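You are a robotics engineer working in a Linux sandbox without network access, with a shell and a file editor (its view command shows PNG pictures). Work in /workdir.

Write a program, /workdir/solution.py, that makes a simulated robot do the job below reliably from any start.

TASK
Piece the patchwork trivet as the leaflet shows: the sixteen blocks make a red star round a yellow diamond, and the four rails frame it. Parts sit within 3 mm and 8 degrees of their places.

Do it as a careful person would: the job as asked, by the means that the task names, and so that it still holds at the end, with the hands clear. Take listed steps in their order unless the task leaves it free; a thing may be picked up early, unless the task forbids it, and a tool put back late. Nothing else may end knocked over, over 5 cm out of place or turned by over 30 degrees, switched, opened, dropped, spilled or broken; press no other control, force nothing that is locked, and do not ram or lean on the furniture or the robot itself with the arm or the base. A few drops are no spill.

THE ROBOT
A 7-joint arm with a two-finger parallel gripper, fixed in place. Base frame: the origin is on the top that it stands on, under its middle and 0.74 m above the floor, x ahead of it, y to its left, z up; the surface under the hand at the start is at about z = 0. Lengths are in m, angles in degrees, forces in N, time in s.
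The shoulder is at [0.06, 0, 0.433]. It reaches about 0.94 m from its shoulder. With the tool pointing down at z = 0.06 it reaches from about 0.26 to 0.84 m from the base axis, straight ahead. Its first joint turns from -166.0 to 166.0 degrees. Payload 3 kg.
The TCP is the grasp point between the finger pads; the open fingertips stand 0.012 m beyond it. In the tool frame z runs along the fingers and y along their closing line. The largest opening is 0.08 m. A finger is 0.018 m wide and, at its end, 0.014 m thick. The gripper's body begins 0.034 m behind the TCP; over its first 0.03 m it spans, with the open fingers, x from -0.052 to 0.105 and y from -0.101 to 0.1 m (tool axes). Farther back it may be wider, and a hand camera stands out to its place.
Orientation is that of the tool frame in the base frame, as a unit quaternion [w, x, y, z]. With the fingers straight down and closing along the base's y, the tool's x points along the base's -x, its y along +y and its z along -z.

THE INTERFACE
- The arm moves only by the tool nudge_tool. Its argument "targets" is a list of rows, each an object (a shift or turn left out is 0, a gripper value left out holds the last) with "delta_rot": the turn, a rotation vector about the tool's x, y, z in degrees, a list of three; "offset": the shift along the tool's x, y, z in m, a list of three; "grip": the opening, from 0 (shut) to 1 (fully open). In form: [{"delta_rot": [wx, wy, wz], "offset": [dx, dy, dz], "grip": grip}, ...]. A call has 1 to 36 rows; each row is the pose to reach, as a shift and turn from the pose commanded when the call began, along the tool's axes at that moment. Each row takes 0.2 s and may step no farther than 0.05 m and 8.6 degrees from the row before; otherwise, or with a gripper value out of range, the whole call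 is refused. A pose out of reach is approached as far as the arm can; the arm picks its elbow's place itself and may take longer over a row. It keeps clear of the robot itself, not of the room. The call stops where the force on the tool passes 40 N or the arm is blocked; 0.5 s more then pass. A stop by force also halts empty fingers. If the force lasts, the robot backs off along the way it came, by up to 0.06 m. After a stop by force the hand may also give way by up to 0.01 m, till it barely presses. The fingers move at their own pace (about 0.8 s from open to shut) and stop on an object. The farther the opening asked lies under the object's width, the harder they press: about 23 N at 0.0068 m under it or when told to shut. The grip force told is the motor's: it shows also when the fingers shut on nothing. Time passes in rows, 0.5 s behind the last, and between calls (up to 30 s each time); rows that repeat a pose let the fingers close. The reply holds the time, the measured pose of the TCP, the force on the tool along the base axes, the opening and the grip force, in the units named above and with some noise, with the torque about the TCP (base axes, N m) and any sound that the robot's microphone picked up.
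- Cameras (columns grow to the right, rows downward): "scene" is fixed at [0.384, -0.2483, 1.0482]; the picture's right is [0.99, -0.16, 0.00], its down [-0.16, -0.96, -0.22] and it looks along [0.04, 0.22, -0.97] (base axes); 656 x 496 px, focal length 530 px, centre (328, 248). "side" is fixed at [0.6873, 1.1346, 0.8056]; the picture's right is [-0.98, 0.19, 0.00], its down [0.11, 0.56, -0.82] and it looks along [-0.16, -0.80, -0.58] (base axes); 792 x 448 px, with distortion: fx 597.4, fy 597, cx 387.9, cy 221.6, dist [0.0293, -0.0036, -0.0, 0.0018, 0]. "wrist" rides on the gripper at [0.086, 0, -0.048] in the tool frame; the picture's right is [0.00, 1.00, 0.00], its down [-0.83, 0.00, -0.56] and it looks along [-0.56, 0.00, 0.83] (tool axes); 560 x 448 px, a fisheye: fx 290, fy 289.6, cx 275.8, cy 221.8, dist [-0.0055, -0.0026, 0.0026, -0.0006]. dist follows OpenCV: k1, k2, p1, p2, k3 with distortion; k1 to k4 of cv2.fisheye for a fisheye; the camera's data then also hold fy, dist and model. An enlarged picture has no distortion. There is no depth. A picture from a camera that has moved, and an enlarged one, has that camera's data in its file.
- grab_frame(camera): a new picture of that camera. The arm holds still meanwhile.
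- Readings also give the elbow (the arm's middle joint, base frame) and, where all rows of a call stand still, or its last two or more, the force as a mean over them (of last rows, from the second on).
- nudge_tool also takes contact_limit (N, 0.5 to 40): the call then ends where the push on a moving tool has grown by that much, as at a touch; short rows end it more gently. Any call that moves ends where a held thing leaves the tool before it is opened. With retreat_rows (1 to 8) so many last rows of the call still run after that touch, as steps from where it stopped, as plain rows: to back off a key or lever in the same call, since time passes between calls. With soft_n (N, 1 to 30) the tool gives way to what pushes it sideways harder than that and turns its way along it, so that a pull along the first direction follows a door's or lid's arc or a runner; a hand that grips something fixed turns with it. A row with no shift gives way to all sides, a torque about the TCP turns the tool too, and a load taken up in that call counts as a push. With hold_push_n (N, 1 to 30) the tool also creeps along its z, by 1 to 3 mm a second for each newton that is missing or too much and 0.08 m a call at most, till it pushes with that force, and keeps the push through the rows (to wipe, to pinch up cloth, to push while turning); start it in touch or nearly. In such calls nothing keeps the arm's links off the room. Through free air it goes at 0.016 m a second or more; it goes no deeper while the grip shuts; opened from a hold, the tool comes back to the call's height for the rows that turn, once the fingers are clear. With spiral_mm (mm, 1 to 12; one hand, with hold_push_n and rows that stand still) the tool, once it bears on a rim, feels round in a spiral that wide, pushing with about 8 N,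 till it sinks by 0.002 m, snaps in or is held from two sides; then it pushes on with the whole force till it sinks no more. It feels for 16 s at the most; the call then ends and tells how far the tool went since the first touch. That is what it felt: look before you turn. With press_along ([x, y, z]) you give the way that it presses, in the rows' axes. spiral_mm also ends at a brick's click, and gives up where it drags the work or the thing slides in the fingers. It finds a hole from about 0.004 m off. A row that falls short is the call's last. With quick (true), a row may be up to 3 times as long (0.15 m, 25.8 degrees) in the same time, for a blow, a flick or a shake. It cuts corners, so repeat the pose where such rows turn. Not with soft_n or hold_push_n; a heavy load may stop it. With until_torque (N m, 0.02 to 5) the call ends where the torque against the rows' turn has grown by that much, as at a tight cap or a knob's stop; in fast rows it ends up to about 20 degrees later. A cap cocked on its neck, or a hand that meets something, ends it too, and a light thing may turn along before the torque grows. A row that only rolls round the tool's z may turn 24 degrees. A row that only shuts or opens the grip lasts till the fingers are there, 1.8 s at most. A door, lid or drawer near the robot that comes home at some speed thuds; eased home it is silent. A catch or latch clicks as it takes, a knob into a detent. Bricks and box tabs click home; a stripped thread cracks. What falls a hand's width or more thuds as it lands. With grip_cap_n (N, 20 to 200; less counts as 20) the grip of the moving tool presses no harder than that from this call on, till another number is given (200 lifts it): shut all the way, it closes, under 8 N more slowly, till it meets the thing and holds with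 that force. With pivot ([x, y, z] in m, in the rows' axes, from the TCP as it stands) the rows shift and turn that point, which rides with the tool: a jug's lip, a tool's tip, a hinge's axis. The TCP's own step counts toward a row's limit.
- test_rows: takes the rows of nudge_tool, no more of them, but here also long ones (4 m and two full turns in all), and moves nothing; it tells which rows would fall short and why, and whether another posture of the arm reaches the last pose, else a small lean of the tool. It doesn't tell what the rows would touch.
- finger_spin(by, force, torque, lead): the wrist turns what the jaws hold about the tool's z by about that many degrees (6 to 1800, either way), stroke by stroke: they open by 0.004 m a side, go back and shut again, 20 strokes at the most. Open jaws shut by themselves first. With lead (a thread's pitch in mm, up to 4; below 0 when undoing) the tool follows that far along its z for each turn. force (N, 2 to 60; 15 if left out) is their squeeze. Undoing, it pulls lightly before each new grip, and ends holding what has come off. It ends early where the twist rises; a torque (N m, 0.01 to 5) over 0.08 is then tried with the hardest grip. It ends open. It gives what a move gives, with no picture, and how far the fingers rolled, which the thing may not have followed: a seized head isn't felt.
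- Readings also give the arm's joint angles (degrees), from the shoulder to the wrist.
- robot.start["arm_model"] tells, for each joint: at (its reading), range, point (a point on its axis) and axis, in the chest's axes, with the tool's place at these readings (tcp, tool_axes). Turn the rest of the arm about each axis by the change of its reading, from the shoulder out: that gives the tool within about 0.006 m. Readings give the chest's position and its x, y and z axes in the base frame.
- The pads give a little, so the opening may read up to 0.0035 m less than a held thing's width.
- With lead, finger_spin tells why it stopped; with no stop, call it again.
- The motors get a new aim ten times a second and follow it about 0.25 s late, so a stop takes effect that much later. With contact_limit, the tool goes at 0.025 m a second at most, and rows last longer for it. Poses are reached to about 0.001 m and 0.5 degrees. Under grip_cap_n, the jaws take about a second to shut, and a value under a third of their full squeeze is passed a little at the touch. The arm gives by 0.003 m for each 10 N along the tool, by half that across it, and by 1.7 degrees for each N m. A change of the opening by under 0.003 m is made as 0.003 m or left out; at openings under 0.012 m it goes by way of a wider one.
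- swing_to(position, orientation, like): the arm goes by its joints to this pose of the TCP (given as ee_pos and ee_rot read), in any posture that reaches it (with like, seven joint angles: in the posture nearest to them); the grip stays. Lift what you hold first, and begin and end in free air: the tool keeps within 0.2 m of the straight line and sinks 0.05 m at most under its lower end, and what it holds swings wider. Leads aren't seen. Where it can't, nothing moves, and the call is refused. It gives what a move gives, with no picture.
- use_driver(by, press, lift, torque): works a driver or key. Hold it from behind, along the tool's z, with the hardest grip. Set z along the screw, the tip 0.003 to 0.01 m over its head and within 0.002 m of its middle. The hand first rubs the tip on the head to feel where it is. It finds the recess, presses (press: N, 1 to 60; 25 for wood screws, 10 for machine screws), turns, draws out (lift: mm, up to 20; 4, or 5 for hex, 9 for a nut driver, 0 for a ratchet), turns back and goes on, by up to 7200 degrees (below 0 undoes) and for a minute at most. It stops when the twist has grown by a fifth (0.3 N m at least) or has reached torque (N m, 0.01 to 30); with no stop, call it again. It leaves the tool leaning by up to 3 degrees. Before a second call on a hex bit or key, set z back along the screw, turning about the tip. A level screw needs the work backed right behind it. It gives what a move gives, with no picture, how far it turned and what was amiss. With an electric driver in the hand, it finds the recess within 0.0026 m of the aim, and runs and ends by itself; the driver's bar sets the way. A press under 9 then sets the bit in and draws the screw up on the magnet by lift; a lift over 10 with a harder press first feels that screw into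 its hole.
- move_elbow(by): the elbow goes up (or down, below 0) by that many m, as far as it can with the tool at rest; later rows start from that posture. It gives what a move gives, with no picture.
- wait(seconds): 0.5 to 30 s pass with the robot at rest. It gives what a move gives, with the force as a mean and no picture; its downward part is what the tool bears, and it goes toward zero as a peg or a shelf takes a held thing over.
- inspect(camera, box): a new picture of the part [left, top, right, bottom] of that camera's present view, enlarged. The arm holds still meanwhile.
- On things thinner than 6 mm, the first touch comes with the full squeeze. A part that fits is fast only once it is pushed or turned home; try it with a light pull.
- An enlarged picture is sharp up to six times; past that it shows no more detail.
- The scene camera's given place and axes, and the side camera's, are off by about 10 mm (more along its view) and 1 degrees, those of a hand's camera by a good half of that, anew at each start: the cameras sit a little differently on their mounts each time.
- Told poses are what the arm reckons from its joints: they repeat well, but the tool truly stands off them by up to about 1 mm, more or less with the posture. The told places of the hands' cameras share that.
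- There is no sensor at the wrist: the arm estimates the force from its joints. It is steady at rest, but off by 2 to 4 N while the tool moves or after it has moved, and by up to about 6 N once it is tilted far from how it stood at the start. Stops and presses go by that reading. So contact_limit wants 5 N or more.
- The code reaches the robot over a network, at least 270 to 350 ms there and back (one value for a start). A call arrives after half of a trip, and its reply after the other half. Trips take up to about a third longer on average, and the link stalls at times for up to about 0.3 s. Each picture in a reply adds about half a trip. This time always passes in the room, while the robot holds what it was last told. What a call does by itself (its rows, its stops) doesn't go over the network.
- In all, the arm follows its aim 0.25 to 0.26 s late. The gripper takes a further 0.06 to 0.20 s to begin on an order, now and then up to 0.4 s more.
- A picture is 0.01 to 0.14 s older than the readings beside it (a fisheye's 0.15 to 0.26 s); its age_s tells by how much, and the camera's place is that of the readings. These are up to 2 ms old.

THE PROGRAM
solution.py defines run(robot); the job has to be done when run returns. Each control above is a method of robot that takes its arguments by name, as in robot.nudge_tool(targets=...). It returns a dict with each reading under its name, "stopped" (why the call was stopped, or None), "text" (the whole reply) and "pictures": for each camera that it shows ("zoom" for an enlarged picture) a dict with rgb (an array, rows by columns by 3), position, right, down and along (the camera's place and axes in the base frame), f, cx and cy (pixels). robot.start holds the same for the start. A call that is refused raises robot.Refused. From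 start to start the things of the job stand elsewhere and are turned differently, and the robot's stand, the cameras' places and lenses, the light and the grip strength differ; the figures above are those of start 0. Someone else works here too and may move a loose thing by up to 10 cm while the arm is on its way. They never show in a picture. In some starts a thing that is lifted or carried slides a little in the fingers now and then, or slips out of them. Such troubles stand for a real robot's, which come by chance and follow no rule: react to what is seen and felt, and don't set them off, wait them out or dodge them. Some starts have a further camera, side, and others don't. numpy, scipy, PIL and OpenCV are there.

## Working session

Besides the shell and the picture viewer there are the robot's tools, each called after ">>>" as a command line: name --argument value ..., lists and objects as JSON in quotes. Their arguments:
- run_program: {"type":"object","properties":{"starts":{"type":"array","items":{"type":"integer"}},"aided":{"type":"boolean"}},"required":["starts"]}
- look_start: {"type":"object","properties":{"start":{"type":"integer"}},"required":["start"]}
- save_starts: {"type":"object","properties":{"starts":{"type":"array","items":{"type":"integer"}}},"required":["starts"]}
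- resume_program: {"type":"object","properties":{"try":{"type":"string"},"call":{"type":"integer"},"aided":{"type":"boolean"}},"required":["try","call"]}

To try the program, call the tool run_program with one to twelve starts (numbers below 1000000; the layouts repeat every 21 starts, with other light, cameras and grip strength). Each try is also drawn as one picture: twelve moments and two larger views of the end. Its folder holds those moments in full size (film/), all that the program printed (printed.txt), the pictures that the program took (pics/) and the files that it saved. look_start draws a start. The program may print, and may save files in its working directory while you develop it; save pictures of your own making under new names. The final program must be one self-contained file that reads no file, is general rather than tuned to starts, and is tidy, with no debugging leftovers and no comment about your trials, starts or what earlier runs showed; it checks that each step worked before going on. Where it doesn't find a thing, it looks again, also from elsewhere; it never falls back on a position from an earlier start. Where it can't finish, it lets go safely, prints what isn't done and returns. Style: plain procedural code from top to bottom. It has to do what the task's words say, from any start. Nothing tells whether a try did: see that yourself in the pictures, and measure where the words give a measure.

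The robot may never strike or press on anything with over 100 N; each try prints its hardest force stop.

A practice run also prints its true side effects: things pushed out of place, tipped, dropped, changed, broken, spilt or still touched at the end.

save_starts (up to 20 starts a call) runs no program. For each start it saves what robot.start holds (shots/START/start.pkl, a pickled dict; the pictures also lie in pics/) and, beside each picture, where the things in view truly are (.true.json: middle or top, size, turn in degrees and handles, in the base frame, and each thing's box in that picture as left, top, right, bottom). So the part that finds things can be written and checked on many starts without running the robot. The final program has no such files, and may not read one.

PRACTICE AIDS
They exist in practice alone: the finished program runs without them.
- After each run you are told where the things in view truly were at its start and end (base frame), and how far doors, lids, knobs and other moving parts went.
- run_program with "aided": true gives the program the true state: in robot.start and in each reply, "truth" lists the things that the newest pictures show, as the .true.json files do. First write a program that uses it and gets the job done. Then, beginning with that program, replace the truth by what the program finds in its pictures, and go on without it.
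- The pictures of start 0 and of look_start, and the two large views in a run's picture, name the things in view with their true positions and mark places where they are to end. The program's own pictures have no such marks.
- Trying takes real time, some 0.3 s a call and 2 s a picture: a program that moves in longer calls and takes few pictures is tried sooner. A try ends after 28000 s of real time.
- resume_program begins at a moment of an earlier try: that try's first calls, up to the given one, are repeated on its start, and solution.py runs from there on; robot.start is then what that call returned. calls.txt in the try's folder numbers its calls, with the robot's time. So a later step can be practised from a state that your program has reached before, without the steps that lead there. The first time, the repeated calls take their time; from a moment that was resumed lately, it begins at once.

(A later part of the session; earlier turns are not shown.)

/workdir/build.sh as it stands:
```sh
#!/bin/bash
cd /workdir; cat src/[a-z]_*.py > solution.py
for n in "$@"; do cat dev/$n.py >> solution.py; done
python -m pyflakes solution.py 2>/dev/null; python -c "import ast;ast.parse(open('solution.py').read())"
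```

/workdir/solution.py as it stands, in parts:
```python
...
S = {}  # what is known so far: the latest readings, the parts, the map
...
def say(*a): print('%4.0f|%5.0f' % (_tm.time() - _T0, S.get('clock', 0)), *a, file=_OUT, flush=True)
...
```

View /workdir/runs/033_start208/film.png

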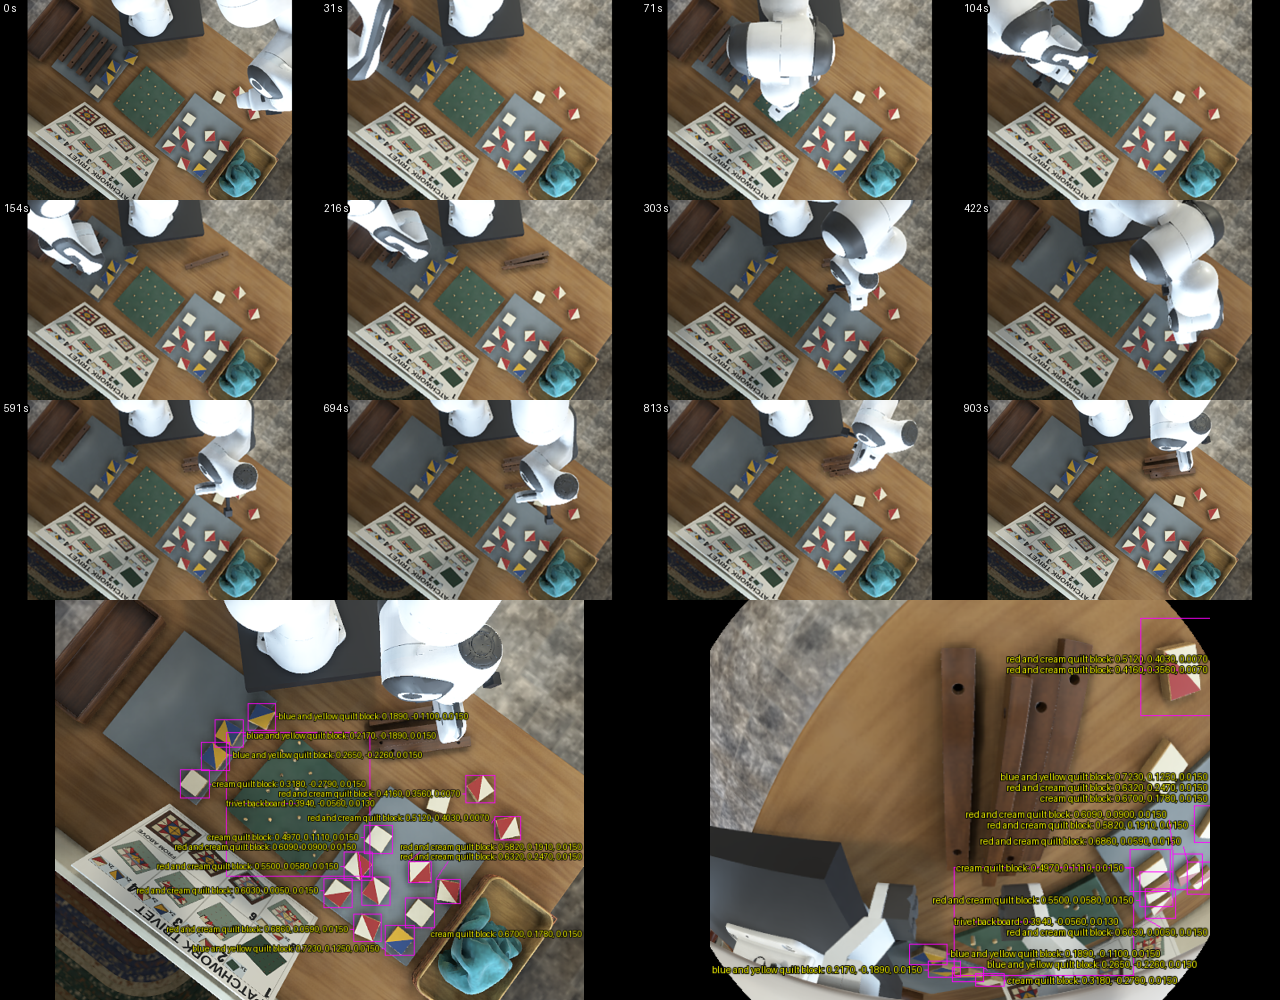

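```bash
cd /workdir && cat >> dev/e15.py <<'EOF'
_ttf = try_to_fill
def try_to_fill(seat):
    if S['clock'] > 3000: raise RuntimeError('time')
    return _ttf(seat)
print = lambda *a: say('PRINT', *a) if 'Trouble' in a[0] else __builtins__['print'](*a) if isinstance(__builtins__, dict) else __builtins__.print(*a)
EOF
./build.sh shim e15; tail -3 solution.py
```

```text
    if S['clock'] > 3000: raise RuntimeError('time')
    return _ttf(seat)
print = lambda *a: say('PRINT', *a) if 'Trouble' in a[0] else __builtins__['print'](*a) if isinstance(__builtins__, dict) else __builtins__.print(*a)
```

>>> run_program --starts '[201,202,204,205,207,209,210,213]'

```text
start 201: the program crashed; ended at 61 s after 44 calls; force stops 0; side effects: none; picture: runs/034_start201/film.png
truly, at the start (base frame, m): trivet backboard middle [0.456, 0.006, 0.013], turned 128.0 degrees; cream quilt block middle [0.741, 0.249, 0.015], turned 134.0 degrees; red and cream quilt block middle [0.545, 0.347, 0.011], turned 133.0 degrees; red and cream quilt block middle [0.688, 0.302, 0.015], turned 135.0 degrees; cream quilt block middle [0.567, 0.182, 0.015], turned -132.0 degrees; red and cream quilt block middle [0.752, 0.13, 0.015], turned -142.0 degrees; blue and yellow quilt block middle [0.27, -0.095, 0.015], turned -45.0 degrees; blue and yellow quilt block middle [0.828, 0.193, 0.015], turned -73.0 degrees; red and cream quilt block middle [0.628, 0.242, 0.015], turned 46.0 degrees; red and cream quilt block middle [0.681, 0.189, 0.015], turned 42.0 degrees; blue and yellow quilt block middle [0.32, -0.151, 0.015], turned 42.0 degrees; blue and yellow quilt block middle [0.23, -0.029, 0.015], turned -152.0 degrees; red and cream quilt block middle [0.674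, 0.076, 0.015], turned 136.0 degrees; cream quilt block middle [0.381, -0.183, 0.015], turned 57.0 degrees; red and cream quilt block middle [0.62, 0.129, 0.015], turned -137.0 degrees; red and cream quilt block middle [0.444, 0.401, 0.007], turned 148.0 degrees
truly, at the end (base frame, m): trivet backboard middle [0.456, 0.006, 0.013], turned 128.0 degrees; cream quilt block middle [0.741, 0.249, 0.015], turned 134.0 degrees; red and cream quilt block middle [0.545, 0.347, 0.011], turned 133.0 degrees; red and cream quilt block middle [0.688, 0.302, 0.015], turned 135.0 degrees; cream quilt block middle [0.567, 0.182, 0.015], turned -132.0 degrees; red and cream quilt block middle [0.752, 0.13, 0.015], turned -142.0 degrees; blue and yellow quilt block middle [0.27, -0.095, 0.015], turned -45.0 degrees; blue and yellow quilt block middle [0.828, 0.193, 0.015], turned -73.0 degrees; red and cream quilt block middle [0.628, 0.242, 0.015], turned 46.0 degrees; red and cream quilt block middle [0.681, 0.189, 0.015], turned 42.0 degrees; blue and yellow quilt block middle [0.32, -0.151, 0.015], turned 42.0 degrees; blue and yellow quilt block middle [0.23, -0.029, 0.015], turned -152.0 degrees; red and cream quilt block middle [0.674, 0.076, 0.015], turned 136.0 degrees; cream quilt block middle [0.381, -0.183, 0.015], turned 57.0 degrees; red and cream quilt block middle [0.62, 0.129, 0.015], turned -137.0 degrees; red and cream quilt block middle [0.444, 0.401, 0.007], turned 148.0 degrees
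Giving up: <lambda>() got an unexpected keyword argument 'file'
Not done: no part at seats 1 (cream), 2 (red), 3 (red), 4 (cream), 5 (red), 6 (blue), 7 (blue), 8 (red), 9 (red), 10 (blue), 11 (blue), 12 (red), 13 (cream), 14 (red), 15 (red), 16 (cream), 17 (rail), 18 (rail), 19 (rail), 20 (rail)
Traceback (most recent call last):
  File "solution.py", line 2396, in run
    say('END')
    ~~~^^^^^^^
  File "solution.py", line 2312, in say
    def say(*a): print('%4.0f|%5.0f' % (_tm.time() - _T0, S.get('clock', 0)), *a, file=_OUT, flush=True)
                 ~~~~~^^^^^^^^^^^^^^^^^^^^^^^^^^^^^^^^^^^^^^^^^^^^^^^^^^^^^^^^^^^^^^^^^^^^^^^^^^^^^^^^^^
TypeError: <lambda>() got an unexpected keyword argument 'file'

start 202: the program crashed; ended at 63 s after 45 calls; force stops 0; side effects: none; picture: runs/034_start202/film.png
truly, at the start (base frame, m): trivet backboard middle [0.496, 0.012, 0.013], turned -128.0 degrees; cream quilt block middle [0.764, 0.272, 0.015], turned 89.0 degrees; red and cream quilt block middle [0.411, 0.368, 0.007], turned 51.0 degrees; red and cream quilt block middle [0.72, 0.328, 0.015], turned 137.0 degrees; cream quilt block middle [0.577, 0.191, 0.015], turned 163.0 degrees; red and cream quilt block middle [0.755, 0.156, 0.015], turned 159.0 degrees; blue and yellow quilt block middle [0.296, -0.063, 0.015], turned -40.0 degrees; blue and yellow quilt block middle [0.829, 0.225, 0.015], turned 134.0 degrees; red and cream quilt block middle [0.656, 0.301, 0.015], turned 52.0 degrees; red and cream quilt block middle [0.716, 0.215, 0.015], turned 44.0 degrees; blue and yellow quilt block middle [0.351, -0.114, 0.015], turned 47.0 degrees; blue and yellow quilt block middle [0.242, -0.011, 0.015], turned -41.0 degrees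; red and cream quilt block middle [0.712, 0.102, 0.015], turned 137.0 degrees; cream quilt block middle [0.405, -0.166, 0.015], turned 137.0 degrees; red and cream quilt block middle [0.622, 0.131, 0.015], turned 128.0 degrees; red and cream quilt block middle [0.55, 0.421, 0.007], turned 132.0 degrees
truly, at the end (base frame, m): trivet backboard middle [0.496, 0.012, 0.013], turned -128.0 degrees; cream quilt block middle [0.764, 0.272, 0.015], turned 89.0 degrees; red and cream quilt block middle [0.411, 0.368, 0.007], turned 51.0 degrees; red and cream quilt block middle [0.72, 0.328, 0.015], turned 137.0 degrees; cream quilt block middle [0.577, 0.191, 0.015], turned 163.0 degrees; red and cream quilt block middle [0.755, 0.156, 0.015], turned 159.0 degrees; blue and yellow quilt block middle [0.296, -0.063, 0.015], turned -40.0 degrees; blue and yellow quilt block middle [0.829, 0.225, 0.015], turned 134.0 degrees; red and cream quilt block middle [0.656, 0.301, 0.015], turned 52.0 degrees; red and cream quilt block middle [0.716, 0.215, 0.015], turned 44.0 degrees; blue and yellow quilt block middle [0.351, -0.114, 0.015], turned 47.0 degrees; blue and yellow quilt block middle [0.242, -0.011, 0.015], turned -41.0 degrees; red and cream quilt block middle [0.712, 0.102, 0.015], turned 137.0 degrees; cream quilt block middle [0.405, -0.166, 0.015], turned 137.0 degrees; red and cream quilt block middle [0.622, 0.131, 0.015], turned 128.0 degrees; red and cream quilt block middle [0.55, 0.421, 0.007], turned 132.0 degrees
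Giving up: <lambda>() got an unexpected keyword argument 'file'
Not done: no part at seats 1 (cream), 2 (red), 3 (red), 4 (cream), 5 (red), 6 (blue), 7 (blue), 8 (red), 9 (red), 10 (blue), 11 (blue), 12 (red), 13 (cream), 14 (red), 15 (red), 16 (cream), 17 (rail), 18 (rail), 19 (rail), 20 (rail)
Traceback (most recent call last):
  File "solution.py", line 2396, in run
    say('END')
    ~~~^^^^^^^
  File "solution.py", line 2312, in say
    def say(*a): print('%4.0f|%5.0f' % (_tm.time() - _T0, S.get('clock', 0)), *a, file=_OUT, flush=True)
                 ~~~~~^^^^^^^^^^^^^^^^^^^^^^^^^^^^^^^^^^^^^^^^^^^^^^^^^^^^^^^^^^^^^^^^^^^^^^^^^^^^^^^^^^
TypeError: <lambda>() got an unexpected keyword argument 'file'

start 204: the program crashed; ended at 65 s after 45 calls; force stops 0; side effects: none; picture: runs/034_start204/film.png
truly, at the start (base frame, m): trivet backboard middle [0.438, 0.014, 0.013], turned -135.0 degrees; cream quilt block middle [0.741, 0.249, 0.015], turned 134.0 degrees; red and cream quilt block middle [0.562, 0.416, 0.007], turned 5.0 degrees; red and cream quilt block middle [0.688, 0.302, 0.015], turned 135.0 degrees; cream quilt block middle [0.567, 0.182, 0.015], turned -132.0 degrees; red and cream quilt block middle [0.734, 0.136, 0.015], turned -44.0 degrees; blue and yellow quilt block middle [0.283, -0.089, 0.015], turned -46.0 degrees; blue and yellow quilt block middle [0.794, 0.196, 0.015], turned 133.0 degrees; red and cream quilt block middle [0.628, 0.242, 0.015], turned 46.0 degrees; red and cream quilt block middle [0.681, 0.189, 0.015], turned 42.0 degrees; blue and yellow quilt block middle [0.333, -0.145, 0.015], turned 41.0 degrees; blue and yellow quilt block middle [0.234, -0.033, 0.015], turned -46.0 degrees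; red and cream quilt block middle [0.644, 0.029, 0.014], turned 119.0 degrees; cream quilt block middle [0.405, -0.205, 0.015], turned 64.0 degrees; red and cream quilt block middle [0.578, 0.095, 0.014], turned 30.0 degrees; red and cream quilt block middle [0.448, 0.243, 0.012], turned 152.0 degrees
truly, at the end (base frame, m): trivet backboard middle [0.438, 0.014, 0.013], turned -135.0 degrees; cream quilt block middle [0.741, 0.249, 0.015], turned 134.0 degrees; red and cream quilt block middle [0.562, 0.416, 0.007], turned 5.0 degrees; red and cream quilt block middle [0.688, 0.302, 0.015], turned 135.0 degrees; cream quilt block middle [0.567, 0.182, 0.015], turned -132.0 degrees; red and cream quilt block middle [0.734, 0.136, 0.015], turned -44.0 degrees; blue and yellow quilt block middle [0.283, -0.089, 0.015], turned -46.0 degrees; blue and yellow quilt block middle [0.794, 0.196, 0.015], turned 133.0 degrees; red and cream quilt block middle [0.628, 0.242, 0.015], turned 46.0 degrees; red and cream quilt block middle [0.681, 0.189, 0.015], turned 42.0 degrees; blue and yellow quilt block middle [0.333, -0.145, 0.015], turned 41.0 degrees; blue and yellow quilt block middle [0.234, -0.033, 0.015], turned -46.0 degrees; red and cream quilt block middle [0.644, 0.029, 0.014], turned 119.0 degrees; cream quilt block middle [0.405, -0.205, 0.015], turned 64.0 degrees; red and cream quilt block middle [0.578, 0.095, 0.014], turned 30.0 degrees; red and cream quilt block middle [0.448, 0.243, 0.012], turned 152.0 degrees
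Giving up: <lambda>() got an unexpected keyword argument 'file'
Not done: no part at seats 1 (cream), 2 (red), 3 (red), 4 (cream), 5 (red), 6 (blue), 7 (blue), 8 (red), 9 (red), 10 (blue), 11 (blue), 12 (red), 13 (cream), 14 (red), 15 (red), 16 (cream), 17 (rail), 18 (rail), 19 (rail), 20 (rail)
Traceback (most recent call last):
  File "solution.py", line 2396, in run
    say('END')
    ~~~^^^^^^^
  File "solution.py", line 2312, in say
    def say(*a): print('%4.0f|%5.0f' % (_tm.time() - _T0, S.get('clock', 0)), *a, file=_OUT, flush=True)
                 ~~~~~^^^^^^^^^^^^^^^^^^^^^^^^^^^^^^^^^^^^^^^^^^^^^^^^^^^^^^^^^^^^^^^^^^^^^^^^^^^^^^^^^^
TypeError: <lambda>() got an unexpected keyword argument 'file'

start 205: the program crashed; ended at 63 s after 45 calls; force stops 0; side effects: none; picture: runs/034_start205/film.png
truly, at the start (base frame, m): trivet backboard middle [0.454, 0.035, 0.013], turned -43.0 degrees; cream quilt block middle [0.776, 0.284, 0.015], turned 134.0 degrees; red and cream quilt block middle [0.42, 0.423, 0.007], turned -129.0 degrees; red and cream quilt block middle [0.723, 0.337, 0.015], turned 135.0 degrees; cream quilt block middle [0.53, 0.181, 0.007], turned 36.0 degrees; red and cream quilt block middle [0.769, 0.171, 0.015], turned -44.0 degrees; blue and yellow quilt block middle [0.319, -0.067, 0.015], turned -42.0 degrees; blue and yellow quilt block middle [0.812, 0.226, 0.015], turned -158.0 degrees; red and cream quilt block middle [0.663, 0.277, 0.015], turned 46.0 degrees; red and cream quilt block middle [0.716, 0.224, 0.015], turned 42.0 degrees; blue and yellow quilt block middle [0.372, -0.12, 0.015], turned 45.0 degrees; blue and yellow quilt block middle [0.266, -0.014, 0.015], turned -43.0 degrees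; red and cream quilt block middle [0.651, 0.073, 0.012], turned 165.0 degrees; cream quilt block middle [0.43, -0.195, 0.015], turned 141.0 degrees; red and cream quilt block middle [0.716, 0.117, 0.015], turned 166.0 degrees; red and cream quilt block middle [0.638, 0.452, 0.007], turned -59.0 degrees
truly, at the end (base frame, m): trivet backboard middle [0.454, 0.035, 0.013], turned -43.0 degrees; cream quilt block middle [0.776, 0.284, 0.015], turned 134.0 degrees; red and cream quilt block middle [0.42, 0.423, 0.007], turned -129.0 degrees; red and cream quilt block middle [0.723, 0.337, 0.015], turned 135.0 degrees; cream quilt block middle [0.53, 0.181, 0.007], turned 36.0 degrees; red and cream quilt block middle [0.769, 0.171, 0.015], turned -44.0 degrees; blue and yellow quilt block middle [0.319, -0.067, 0.015], turned -42.0 degrees; blue and yellow quilt block middle [0.812, 0.226, 0.015], turned -158.0 degrees; red and cream quilt block middle [0.663, 0.277, 0.015], turned 46.0 degrees; red and cream quilt block middle [0.716, 0.224, 0.015], turned 42.0 degrees; blue and yellow quilt block middle [0.372, -0.12, 0.015], turned 45.0 degrees; blue and yellow quilt block middle [0.266, -0.014, 0.015], turned -43.0 degrees; red and cream quilt block middle [0.651, 0.073, 0.012], turned 165.0 degrees; cream quilt block middle [0.43, -0.195, 0.015], turned 141.0 degrees; red and cream quilt block middle [0.716, 0.117, 0.015], turned 166.0 degrees; red and cream quilt block middle [0.638, 0.452, 0.007], turned -59.0 degrees
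Giving up: <lambda>() got an unexpected keyword argument 'file'
Not done: no part at seats 1 (cream), 2 (red), 3 (red), 4 (cream), 5 (red), 6 (blue), 7 (blue), 8 (red), 9 (red), 10 (blue), 11 (blue), 12 (red), 13 (cream), 14 (red), 15 (red), 16 (cream), 17 (rail), 18 (rail), 19 (rail), 20 (rail)
Traceback (most recent call last):
  File "solution.py", line 2396, in run
    say('END')
    ~~~^^^^^^^
  File "solution.py", line 2312, in say
    def say(*a): print('%4.0f|%5.0f' % (_tm.time() - _T0, S.get('clock', 0)), *a, file=_OUT, flush=True)
                 ~~~~~^^^^^^^^^^^^^^^^^^^^^^^^^^^^^^^^^^^^^^^^^^^^^^^^^^^^^^^^^^^^^^^^^^^^^^^^^^^^^^^^^^
TypeError: <lambda>() got an unexpected keyword argument 'file'

start 207: the program crashed; ended at 62 s after 44 calls; force stops 0; side effects: none; picture: runs/034_start207/film.png
truly, at the start (base frame, m): trivet backboard middle [0.438, 0.014, 0.013], turned -135.0 degrees; cream quilt block middle [0.743, 0.239, 0.015], turned -15.0 degrees; red and cream quilt block middle [0.409, 0.277, 0.007], turned 50.0 degrees; red and cream quilt block middle [0.688, 0.302, 0.015], turned 135.0 degrees; cream quilt block middle [0.559, 0.165, 0.015], turned -51.0 degrees; red and cream quilt block middle [0.774, 0.111, 0.013], turned -38.0 degrees; blue and yellow quilt block middle [0.268, -0.105, 0.015], turned -40.0 degrees; blue and yellow quilt block middle [0.825, 0.171, 0.015], turned -4.0 degrees; red and cream quilt block middle [0.628, 0.242, 0.015], turned 46.0 degrees; red and cream quilt block middle [0.677, 0.153, 0.015], turned -44.0 degrees; blue and yellow quilt block middle [0.322, -0.157, 0.015], turned 47.0 degrees; blue and yellow quilt block middle [0.213, -0.054, 0.015], turned -41.0 degrees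; red and cream quilt block middle [0.639, 0.031, 0.014], turned -139.0 degrees; cream quilt block middle [0.377, -0.208, 0.015], turned 137.0 degrees; red and cream quilt block middle [0.595, 0.097, 0.015], turned 128.0 degrees; red and cream quilt block middle [0.6, 0.408, 0.011], turned -94.0 degrees
truly, at the end (base frame, m): trivet backboard middle [0.438, 0.014, 0.013], turned -135.0 degrees; cream quilt block middle [0.743, 0.239, 0.015], turned -15.0 degrees; red and cream quilt block middle [0.409, 0.277, 0.007], turned 50.0 degrees; red and cream quilt block middle [0.688, 0.302, 0.015], turned 135.0 degrees; cream quilt block middle [0.559, 0.165, 0.015], turned -51.0 degrees; red and cream quilt block middle [0.774, 0.111, 0.013], turned -38.0 degrees; blue and yellow quilt block middle [0.268, -0.105, 0.015], turned -40.0 degrees; blue and yellow quilt block middle [0.825, 0.171, 0.015], turned -4.0 degrees; red and cream quilt block middle [0.628, 0.242, 0.015], turned 46.0 degrees; red and cream quilt block middle [0.677, 0.153, 0.015], turned -44.0 degrees; blue and yellow quilt block middle [0.322, -0.157, 0.015], turned 47.0 degrees; blue and yellow quilt block middle [0.213, -0.054, 0.015], turned -41.0 degrees; red and cream quilt block middle [0.639, 0.031, 0.014], turned -139.0 degrees; cream quilt block middle [0.377, -0.208, 0.015], turned 137.0 degrees; red and cream quilt block middle [0.595, 0.097, 0.015], turned 128.0 degrees; red and cream quilt block middle [0.6, 0.408, 0.011], turned -94.0 degrees
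Giving up: <lambda>() got an unexpected keyword argument 'file'
Not done: no part at seats 1 (cream), 2 (red), 3 (red), 4 (cream), 5 (red), 6 (blue), 7 (blue), 8 (red), 9 (red), 10 (blue), 11 (blue), 12 (red), 13 (cream), 14 (red), 15 (red), 16 (cream), 17 (rail), 18 (rail), 19 (rail), 20 (rail)
Traceback (most recent call last):
  File "solution.py", line 2396, in run
    say('END')
    ~~~^^^^^^^
  File "solution.py", line 2312, in say
    def say(*a): print('%4.0f|%5.0f' % (_tm.time() - _T0, S.get('clock', 0)), *a, file=_OUT, flush=True)
                 ~~~~~^^^^^^^^^^^^^^^^^^^^^^^^^^^^^^^^^^^^^^^^^^^^^^^^^^^^^^^^^^^^^^^^^^^^^^^^^^^^^^^^^^
TypeError: <lambda>() got an unexpected keyword argument 'file'

start 209: the program crashed; ended at 60 s after 42 calls; force stops 0; side effects: none; picture: runs/034_start209/film.png
truly, at the start (base frame, m): trivet backboard middle [0.312, 0.314, 0.013], turned -84.0 degrees; cream quilt block middle [0.347, 0.7, 0.015], turned 179.0 degrees; red and cream quilt block middle [0.091, 0.637, 0.007], turned 97.0 degrees; red and cream quilt block middle [0.272, 0.7, 0.015], turned -180.0 degrees; cream quilt block middle [0.272, 0.53, 0.015], turned -87.0 degrees; red and cream quilt block middle [0.45, 0.604, 0.015], turned -73.0 degrees; blue and yellow quilt block middle [0.245, 0.125, 0.015], turned 3.0 degrees; blue and yellow quilt block middle [0.445, 0.703, 0.015], turned 73.0 degrees; red and cream quilt block middle [0.272, 0.615, 0.015], turned 91.0 degrees; red and cream quilt block middle [0.347, 0.615, 0.015], turned 87.0 degrees; blue and yellow quilt block middle [0.321, 0.147, 0.015], turned 99.0 degrees; blue and yellow quilt block middle [0.17, 0.125, 0.015], turned 2.0 degrees; red and cream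 quilt block middle [0.413, 0.539, 0.015], turned -178.0 degrees; cream quilt block middle [0.395, 0.125, 0.015], turned 180.0 degrees; red and cream quilt block middle [0.341, 0.514, 0.015], turned 139.0 degrees; red and cream quilt block middle [0.178, 0.72, 0.015], turned 69.0 degrees
truly, at the end (base frame, m): trivet backboard middle [0.312, 0.314, 0.013], turned -84.0 degrees; cream quilt block middle [0.347, 0.7, 0.015], turned 179.0 degrees; red and cream quilt block middle [0.091, 0.637, 0.007], turned 97.0 degrees; red and cream quilt block middle [0.272, 0.7, 0.015], turned -180.0 degrees; cream quilt block middle [0.272, 0.53, 0.015], turned -87.0 degrees; red and cream quilt block middle [0.45, 0.604, 0.015], turned -73.0 degrees; blue and yellow quilt block middle [0.245, 0.125, 0.015], turned 3.0 degrees; blue and yellow quilt block middle [0.445, 0.703, 0.015], turned 73.0 degrees; red and cream quilt block middle [0.272, 0.615, 0.015], turned 91.0 degrees; red and cream quilt block middle [0.347, 0.615, 0.015], turned 87.0 degrees; blue and yellow quilt block middle [0.321, 0.147, 0.015], turned 99.0 degrees; blue and yellow quilt block middle [0.17, 0.125, 0.015], turned 2.0 degrees; red and cream quilt block middle [0.413, 0.539, 0.015], turned -178.0 degrees; cream quilt block middle [0.395, 0.125, 0.015], turned 180.0 degrees; red and cream quilt block middle [0.341, 0.514, 0.015], turned 139.0 degrees; red and cream quilt block middle [0.178, 0.72, 0.015], turned 69.0 degrees
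Giving up: <lambda>() got an unexpected keyword argument 'file'
Not done: no part at seats 1 (cream), 2 (red), 3 (red), 4 (cream), 5 (red), 6 (blue), 7 (blue), 8 (red), 9 (red), 10 (blue), 11 (blue), 12 (red), 13 (cream), 14 (red), 15 (red), 16 (cream), 17 (rail), 18 (rail), 19 (rail), 20 (rail)
Traceback (most recent call last):
  File "solution.py", line 2396, in run
    say('END')
    ~~~^^^^^^^
  File "solution.py", line 2312, in say
    def say(*a): print('%4.0f|%5.0f' % (_tm.time() - _T0, S.get('clock', 0)), *a, file=_OUT, flush=True)
                 ~~~~~^^^^^^^^^^^^^^^^^^^^^^^^^^^^^^^^^^^^^^^^^^^^^^^^^^^^^^^^^^^^^^^^^^^^^^^^^^^^^^^^^^
TypeError: <lambda>() got an unexpected keyword argument 'file'

start 210: the program crashed; ended at 61 s after 45 calls; force stops 0; side effects: none; picture: runs/034_start210/film.png
truly, at the start (base frame, m): trivet backboard middle [0.421, 0.043, 0.013], turned 52.0 degrees; cream quilt block middle [0.741, 0.249, 0.015], turned 134.0 degrees; red and cream quilt block middle [0.431, 0.301, 0.007], turned -129.0 degrees; red and cream quilt block middle [0.688, 0.302, 0.015], turned 135.0 degrees; cream quilt block middle [0.567, 0.182, 0.015], turned -132.0 degrees; red and cream quilt block middle [0.734, 0.136, 0.015], turned -44.0 degrees; blue and yellow quilt block middle [0.283, -0.102, 0.015], turned -42.0 degrees; blue and yellow quilt block middle [0.794, 0.196, 0.015], turned 133.0 degrees; red and cream quilt block middle [0.628, 0.242, 0.015], turned 46.0 degrees; red and cream quilt block middle [0.681, 0.189, 0.015], turned 42.0 degrees; blue and yellow quilt block middle [0.336, -0.155, 0.015], turned 45.0 degrees; blue and yellow quilt block middle [0.23, -0.049, 0.015], turned -43.0 degrees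; red and cream quilt block middle [0.684, 0.048, 0.015], turned -76.0 degrees; cream quilt block middle [0.437, -0.196, 0.013], turned -41.0 degrees; red and cream quilt block middle [0.612, -0.018, 0.007], turned -19.0 degrees; red and cream quilt block middle [0.487, 0.389, 0.007], turned 9.0 degrees
truly, at the end (base frame, m): trivet backboard middle [0.421, 0.043, 0.013], turned 52.0 degrees; cream quilt block middle [0.741, 0.249, 0.015], turned 134.0 degrees; red and cream quilt block middle [0.431, 0.301, 0.007], turned -129.0 degrees; red and cream quilt block middle [0.688, 0.302, 0.015], turned 135.0 degrees; cream quilt block middle [0.567, 0.182, 0.015], turned -132.0 degrees; red and cream quilt block middle [0.734, 0.136, 0.015], turned -44.0 degrees; blue and yellow quilt block middle [0.283, -0.102, 0.015], turned -42.0 degrees; blue and yellow quilt block middle [0.794, 0.196, 0.015], turned 133.0 degrees; red and cream quilt block middle [0.628, 0.242, 0.015], turned 46.0 degrees; red and cream quilt block middle [0.681, 0.189, 0.015], turned 42.0 degrees; blue and yellow quilt block middle [0.336, -0.155, 0.015], turned 45.0 degrees; blue and yellow quilt block middle [0.23, -0.049, 0.015], turned -43.0 degrees; red and cream quilt block middle [0.684, 0.048, 0.015], turned -76.0 degrees; cream quilt block middle [0.437, -0.196, 0.013], turned -41.0 degrees; red and cream quilt block middle [0.612, -0.018, 0.007], turned -19.0 degrees; red and cream quilt block middle [0.487, 0.389, 0.007], turned 9.0 degrees
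Giving up: <lambda>() got an unexpected keyword argument 'file'
Not done: no part at seats 1 (cream), 2 (red), 3 (red), 4 (cream), 5 (red), 6 (blue), 7 (blue), 8 (red), 9 (red), 10 (blue), 11 (blue), 12 (red), 13 (cream), 14 (red), 15 (red), 16 (cream), 17 (rail), 18 (rail), 19 (rail), 20 (rail)
Traceback (most recent call last):
  File "solution.py", line 2396, in run
    say('END')
    ~~~^^^^^^^
  File "solution.py", line 2312, in say
    def say(*a): print('%4.0f|%5.0f' % (_tm.time() - _T0, S.get('clock', 0)), *a, file=_OUT, flush=True)
                 ~~~~~^^^^^^^^^^^^^^^^^^^^^^^^^^^^^^^^^^^^^^^^^^^^^^^^^^^^^^^^^^^^^^^^^^^^^^^^^^^^^^^^^^
TypeError: <lambda>() got an unexpected keyword argument 'file'

start 213: the program crashed; ended at 72 s after 48 calls; force stops 0; side effects: none; picture: runs/034_start213/film.png
truly, at the start (base frame, m): trivet backboard middle [0.426, -0.026, 0.013], turned -136.0 degrees; cream quilt block middle [0.705, 0.214, 0.015], turned 134.0 degrees; red and cream quilt block middle [0.384, 0.274, 0.007], turned 77.0 degrees; red and cream quilt block middle [0.652, 0.267, 0.015], turned 135.0 degrees; cream quilt block middle [0.532, 0.147, 0.015], turned -132.0 degrees; red and cream quilt block middle [0.675, 0.066, 0.015], turned 142.0 degrees; blue and yellow quilt block middle [0.267, -0.132, 0.015], turned 41.0 degrees; blue and yellow quilt block middle [0.766, 0.124, 0.015], turned -125.0 degrees; red and cream quilt block middle [0.592, 0.207, 0.015], turned 46.0 degrees; red and cream quilt block middle [0.688, 0.145, 0.015], turned -39.0 degrees; blue and yellow quilt block middle [0.301, -0.191, 0.015], turned 45.0 degrees; blue and yellow quilt block middle [0.207, -0.083, 0.015], turned -115.0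 degrees; red and cream quilt block middle [0.623, 0.009, 0.015], turned -172.0 degrees; cream quilt block middle [0.395, -0.236, 0.014], turned -154.0 degrees; red and cream quilt block middle [0.574, 0.064, 0.015], turned 120.0 degrees; red and cream quilt block middle [0.434, 0.417, 0.007], turned -41.0 degrees
truly, at the end (base frame, m): trivet backboard middle [0.426, -0.026, 0.013], turned -136.0 degrees; cream quilt block middle [0.705, 0.214, 0.015], turned 134.0 degrees; red and cream quilt block middle [0.384, 0.274, 0.007], turned 77.0 degrees; red and cream quilt block middle [0.652, 0.267, 0.015], turned 135.0 degrees; cream quilt block middle [0.532, 0.147, 0.015], turned -132.0 degrees; red and cream quilt block middle [0.675, 0.066, 0.015], turned 142.0 degrees; blue and yellow quilt block middle [0.267, -0.132, 0.015], turned 41.0 degrees; blue and yellow quilt block middle [0.766, 0.124, 0.015], turned -125.0 degrees; red and cream quilt block middle [0.592, 0.207, 0.015], turned 46.0 degrees; red and cream quilt block middle [0.688, 0.145, 0.015], turned -39.0 degrees; blue and yellow quilt block middle [0.301, -0.191, 0.015], turned 45.0 degrees; blue and yellow quilt block middle [0.207, -0.083, 0.015], turned -115.0 degrees; red and cream quilt block middle [0.623, 0.009, 0.015], turned -172.0 degrees; cream quilt block middle [0.395, -0.236, 0.014], turned -154.0 degrees; red and cream quilt block middle [0.574, 0.064, 0.015], turned 120.0 degrees; red and cream quilt block middle [0.434, 0.417, 0.007], turned -41.0 degrees
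Giving up: <lambda>() got an unexpected keyword argument 'file'
Not done: no part at seats 1 (cream), 2 (red), 3 (red), 4 (cream), 5 (red), 6 (blue), 7 (blue), 8 (red), 9 (red), 10 (blue), 11 (blue), 12 (red), 13 (cream), 14 (red), 15 (red), 16 (cream), 17 (rail), 18 (rail), 19 (rail), 20 (rail)
Traceback (most recent call last):
  File "solution.py", line 2396, in run
    say('END')
    ~~~^^^^^^^
  File "solution.py", line 2312, in say
    def say(*a): print('%4.0f|%5.0f' % (_tm.time() - _T0, S.get('clock', 0)), *a, file=_OUT, flush=True)
                 ~~~~~^^^^^^^^^^^^^^^^^^^^^^^^^^^^^^^^^^^^^^^^^^^^^^^^^^^^^^^^^^^^^^^^^^^^^^^^^^^^^^^^^^
TypeError: <lambda>() got an unexpected keyword argument 'file'
```

```bash
cd /workdir && sed -i '$ d' dev/e15.py && ./build.sh shim e15 && tail -4 solution.py && rm -rf src_033 && cp -r src src_033
```

```text
_ttf = try_to_fill
def try_to_fill(seat):
    if S['clock'] > 3000: raise RuntimeError('time')
    return _ttf(seat)
```

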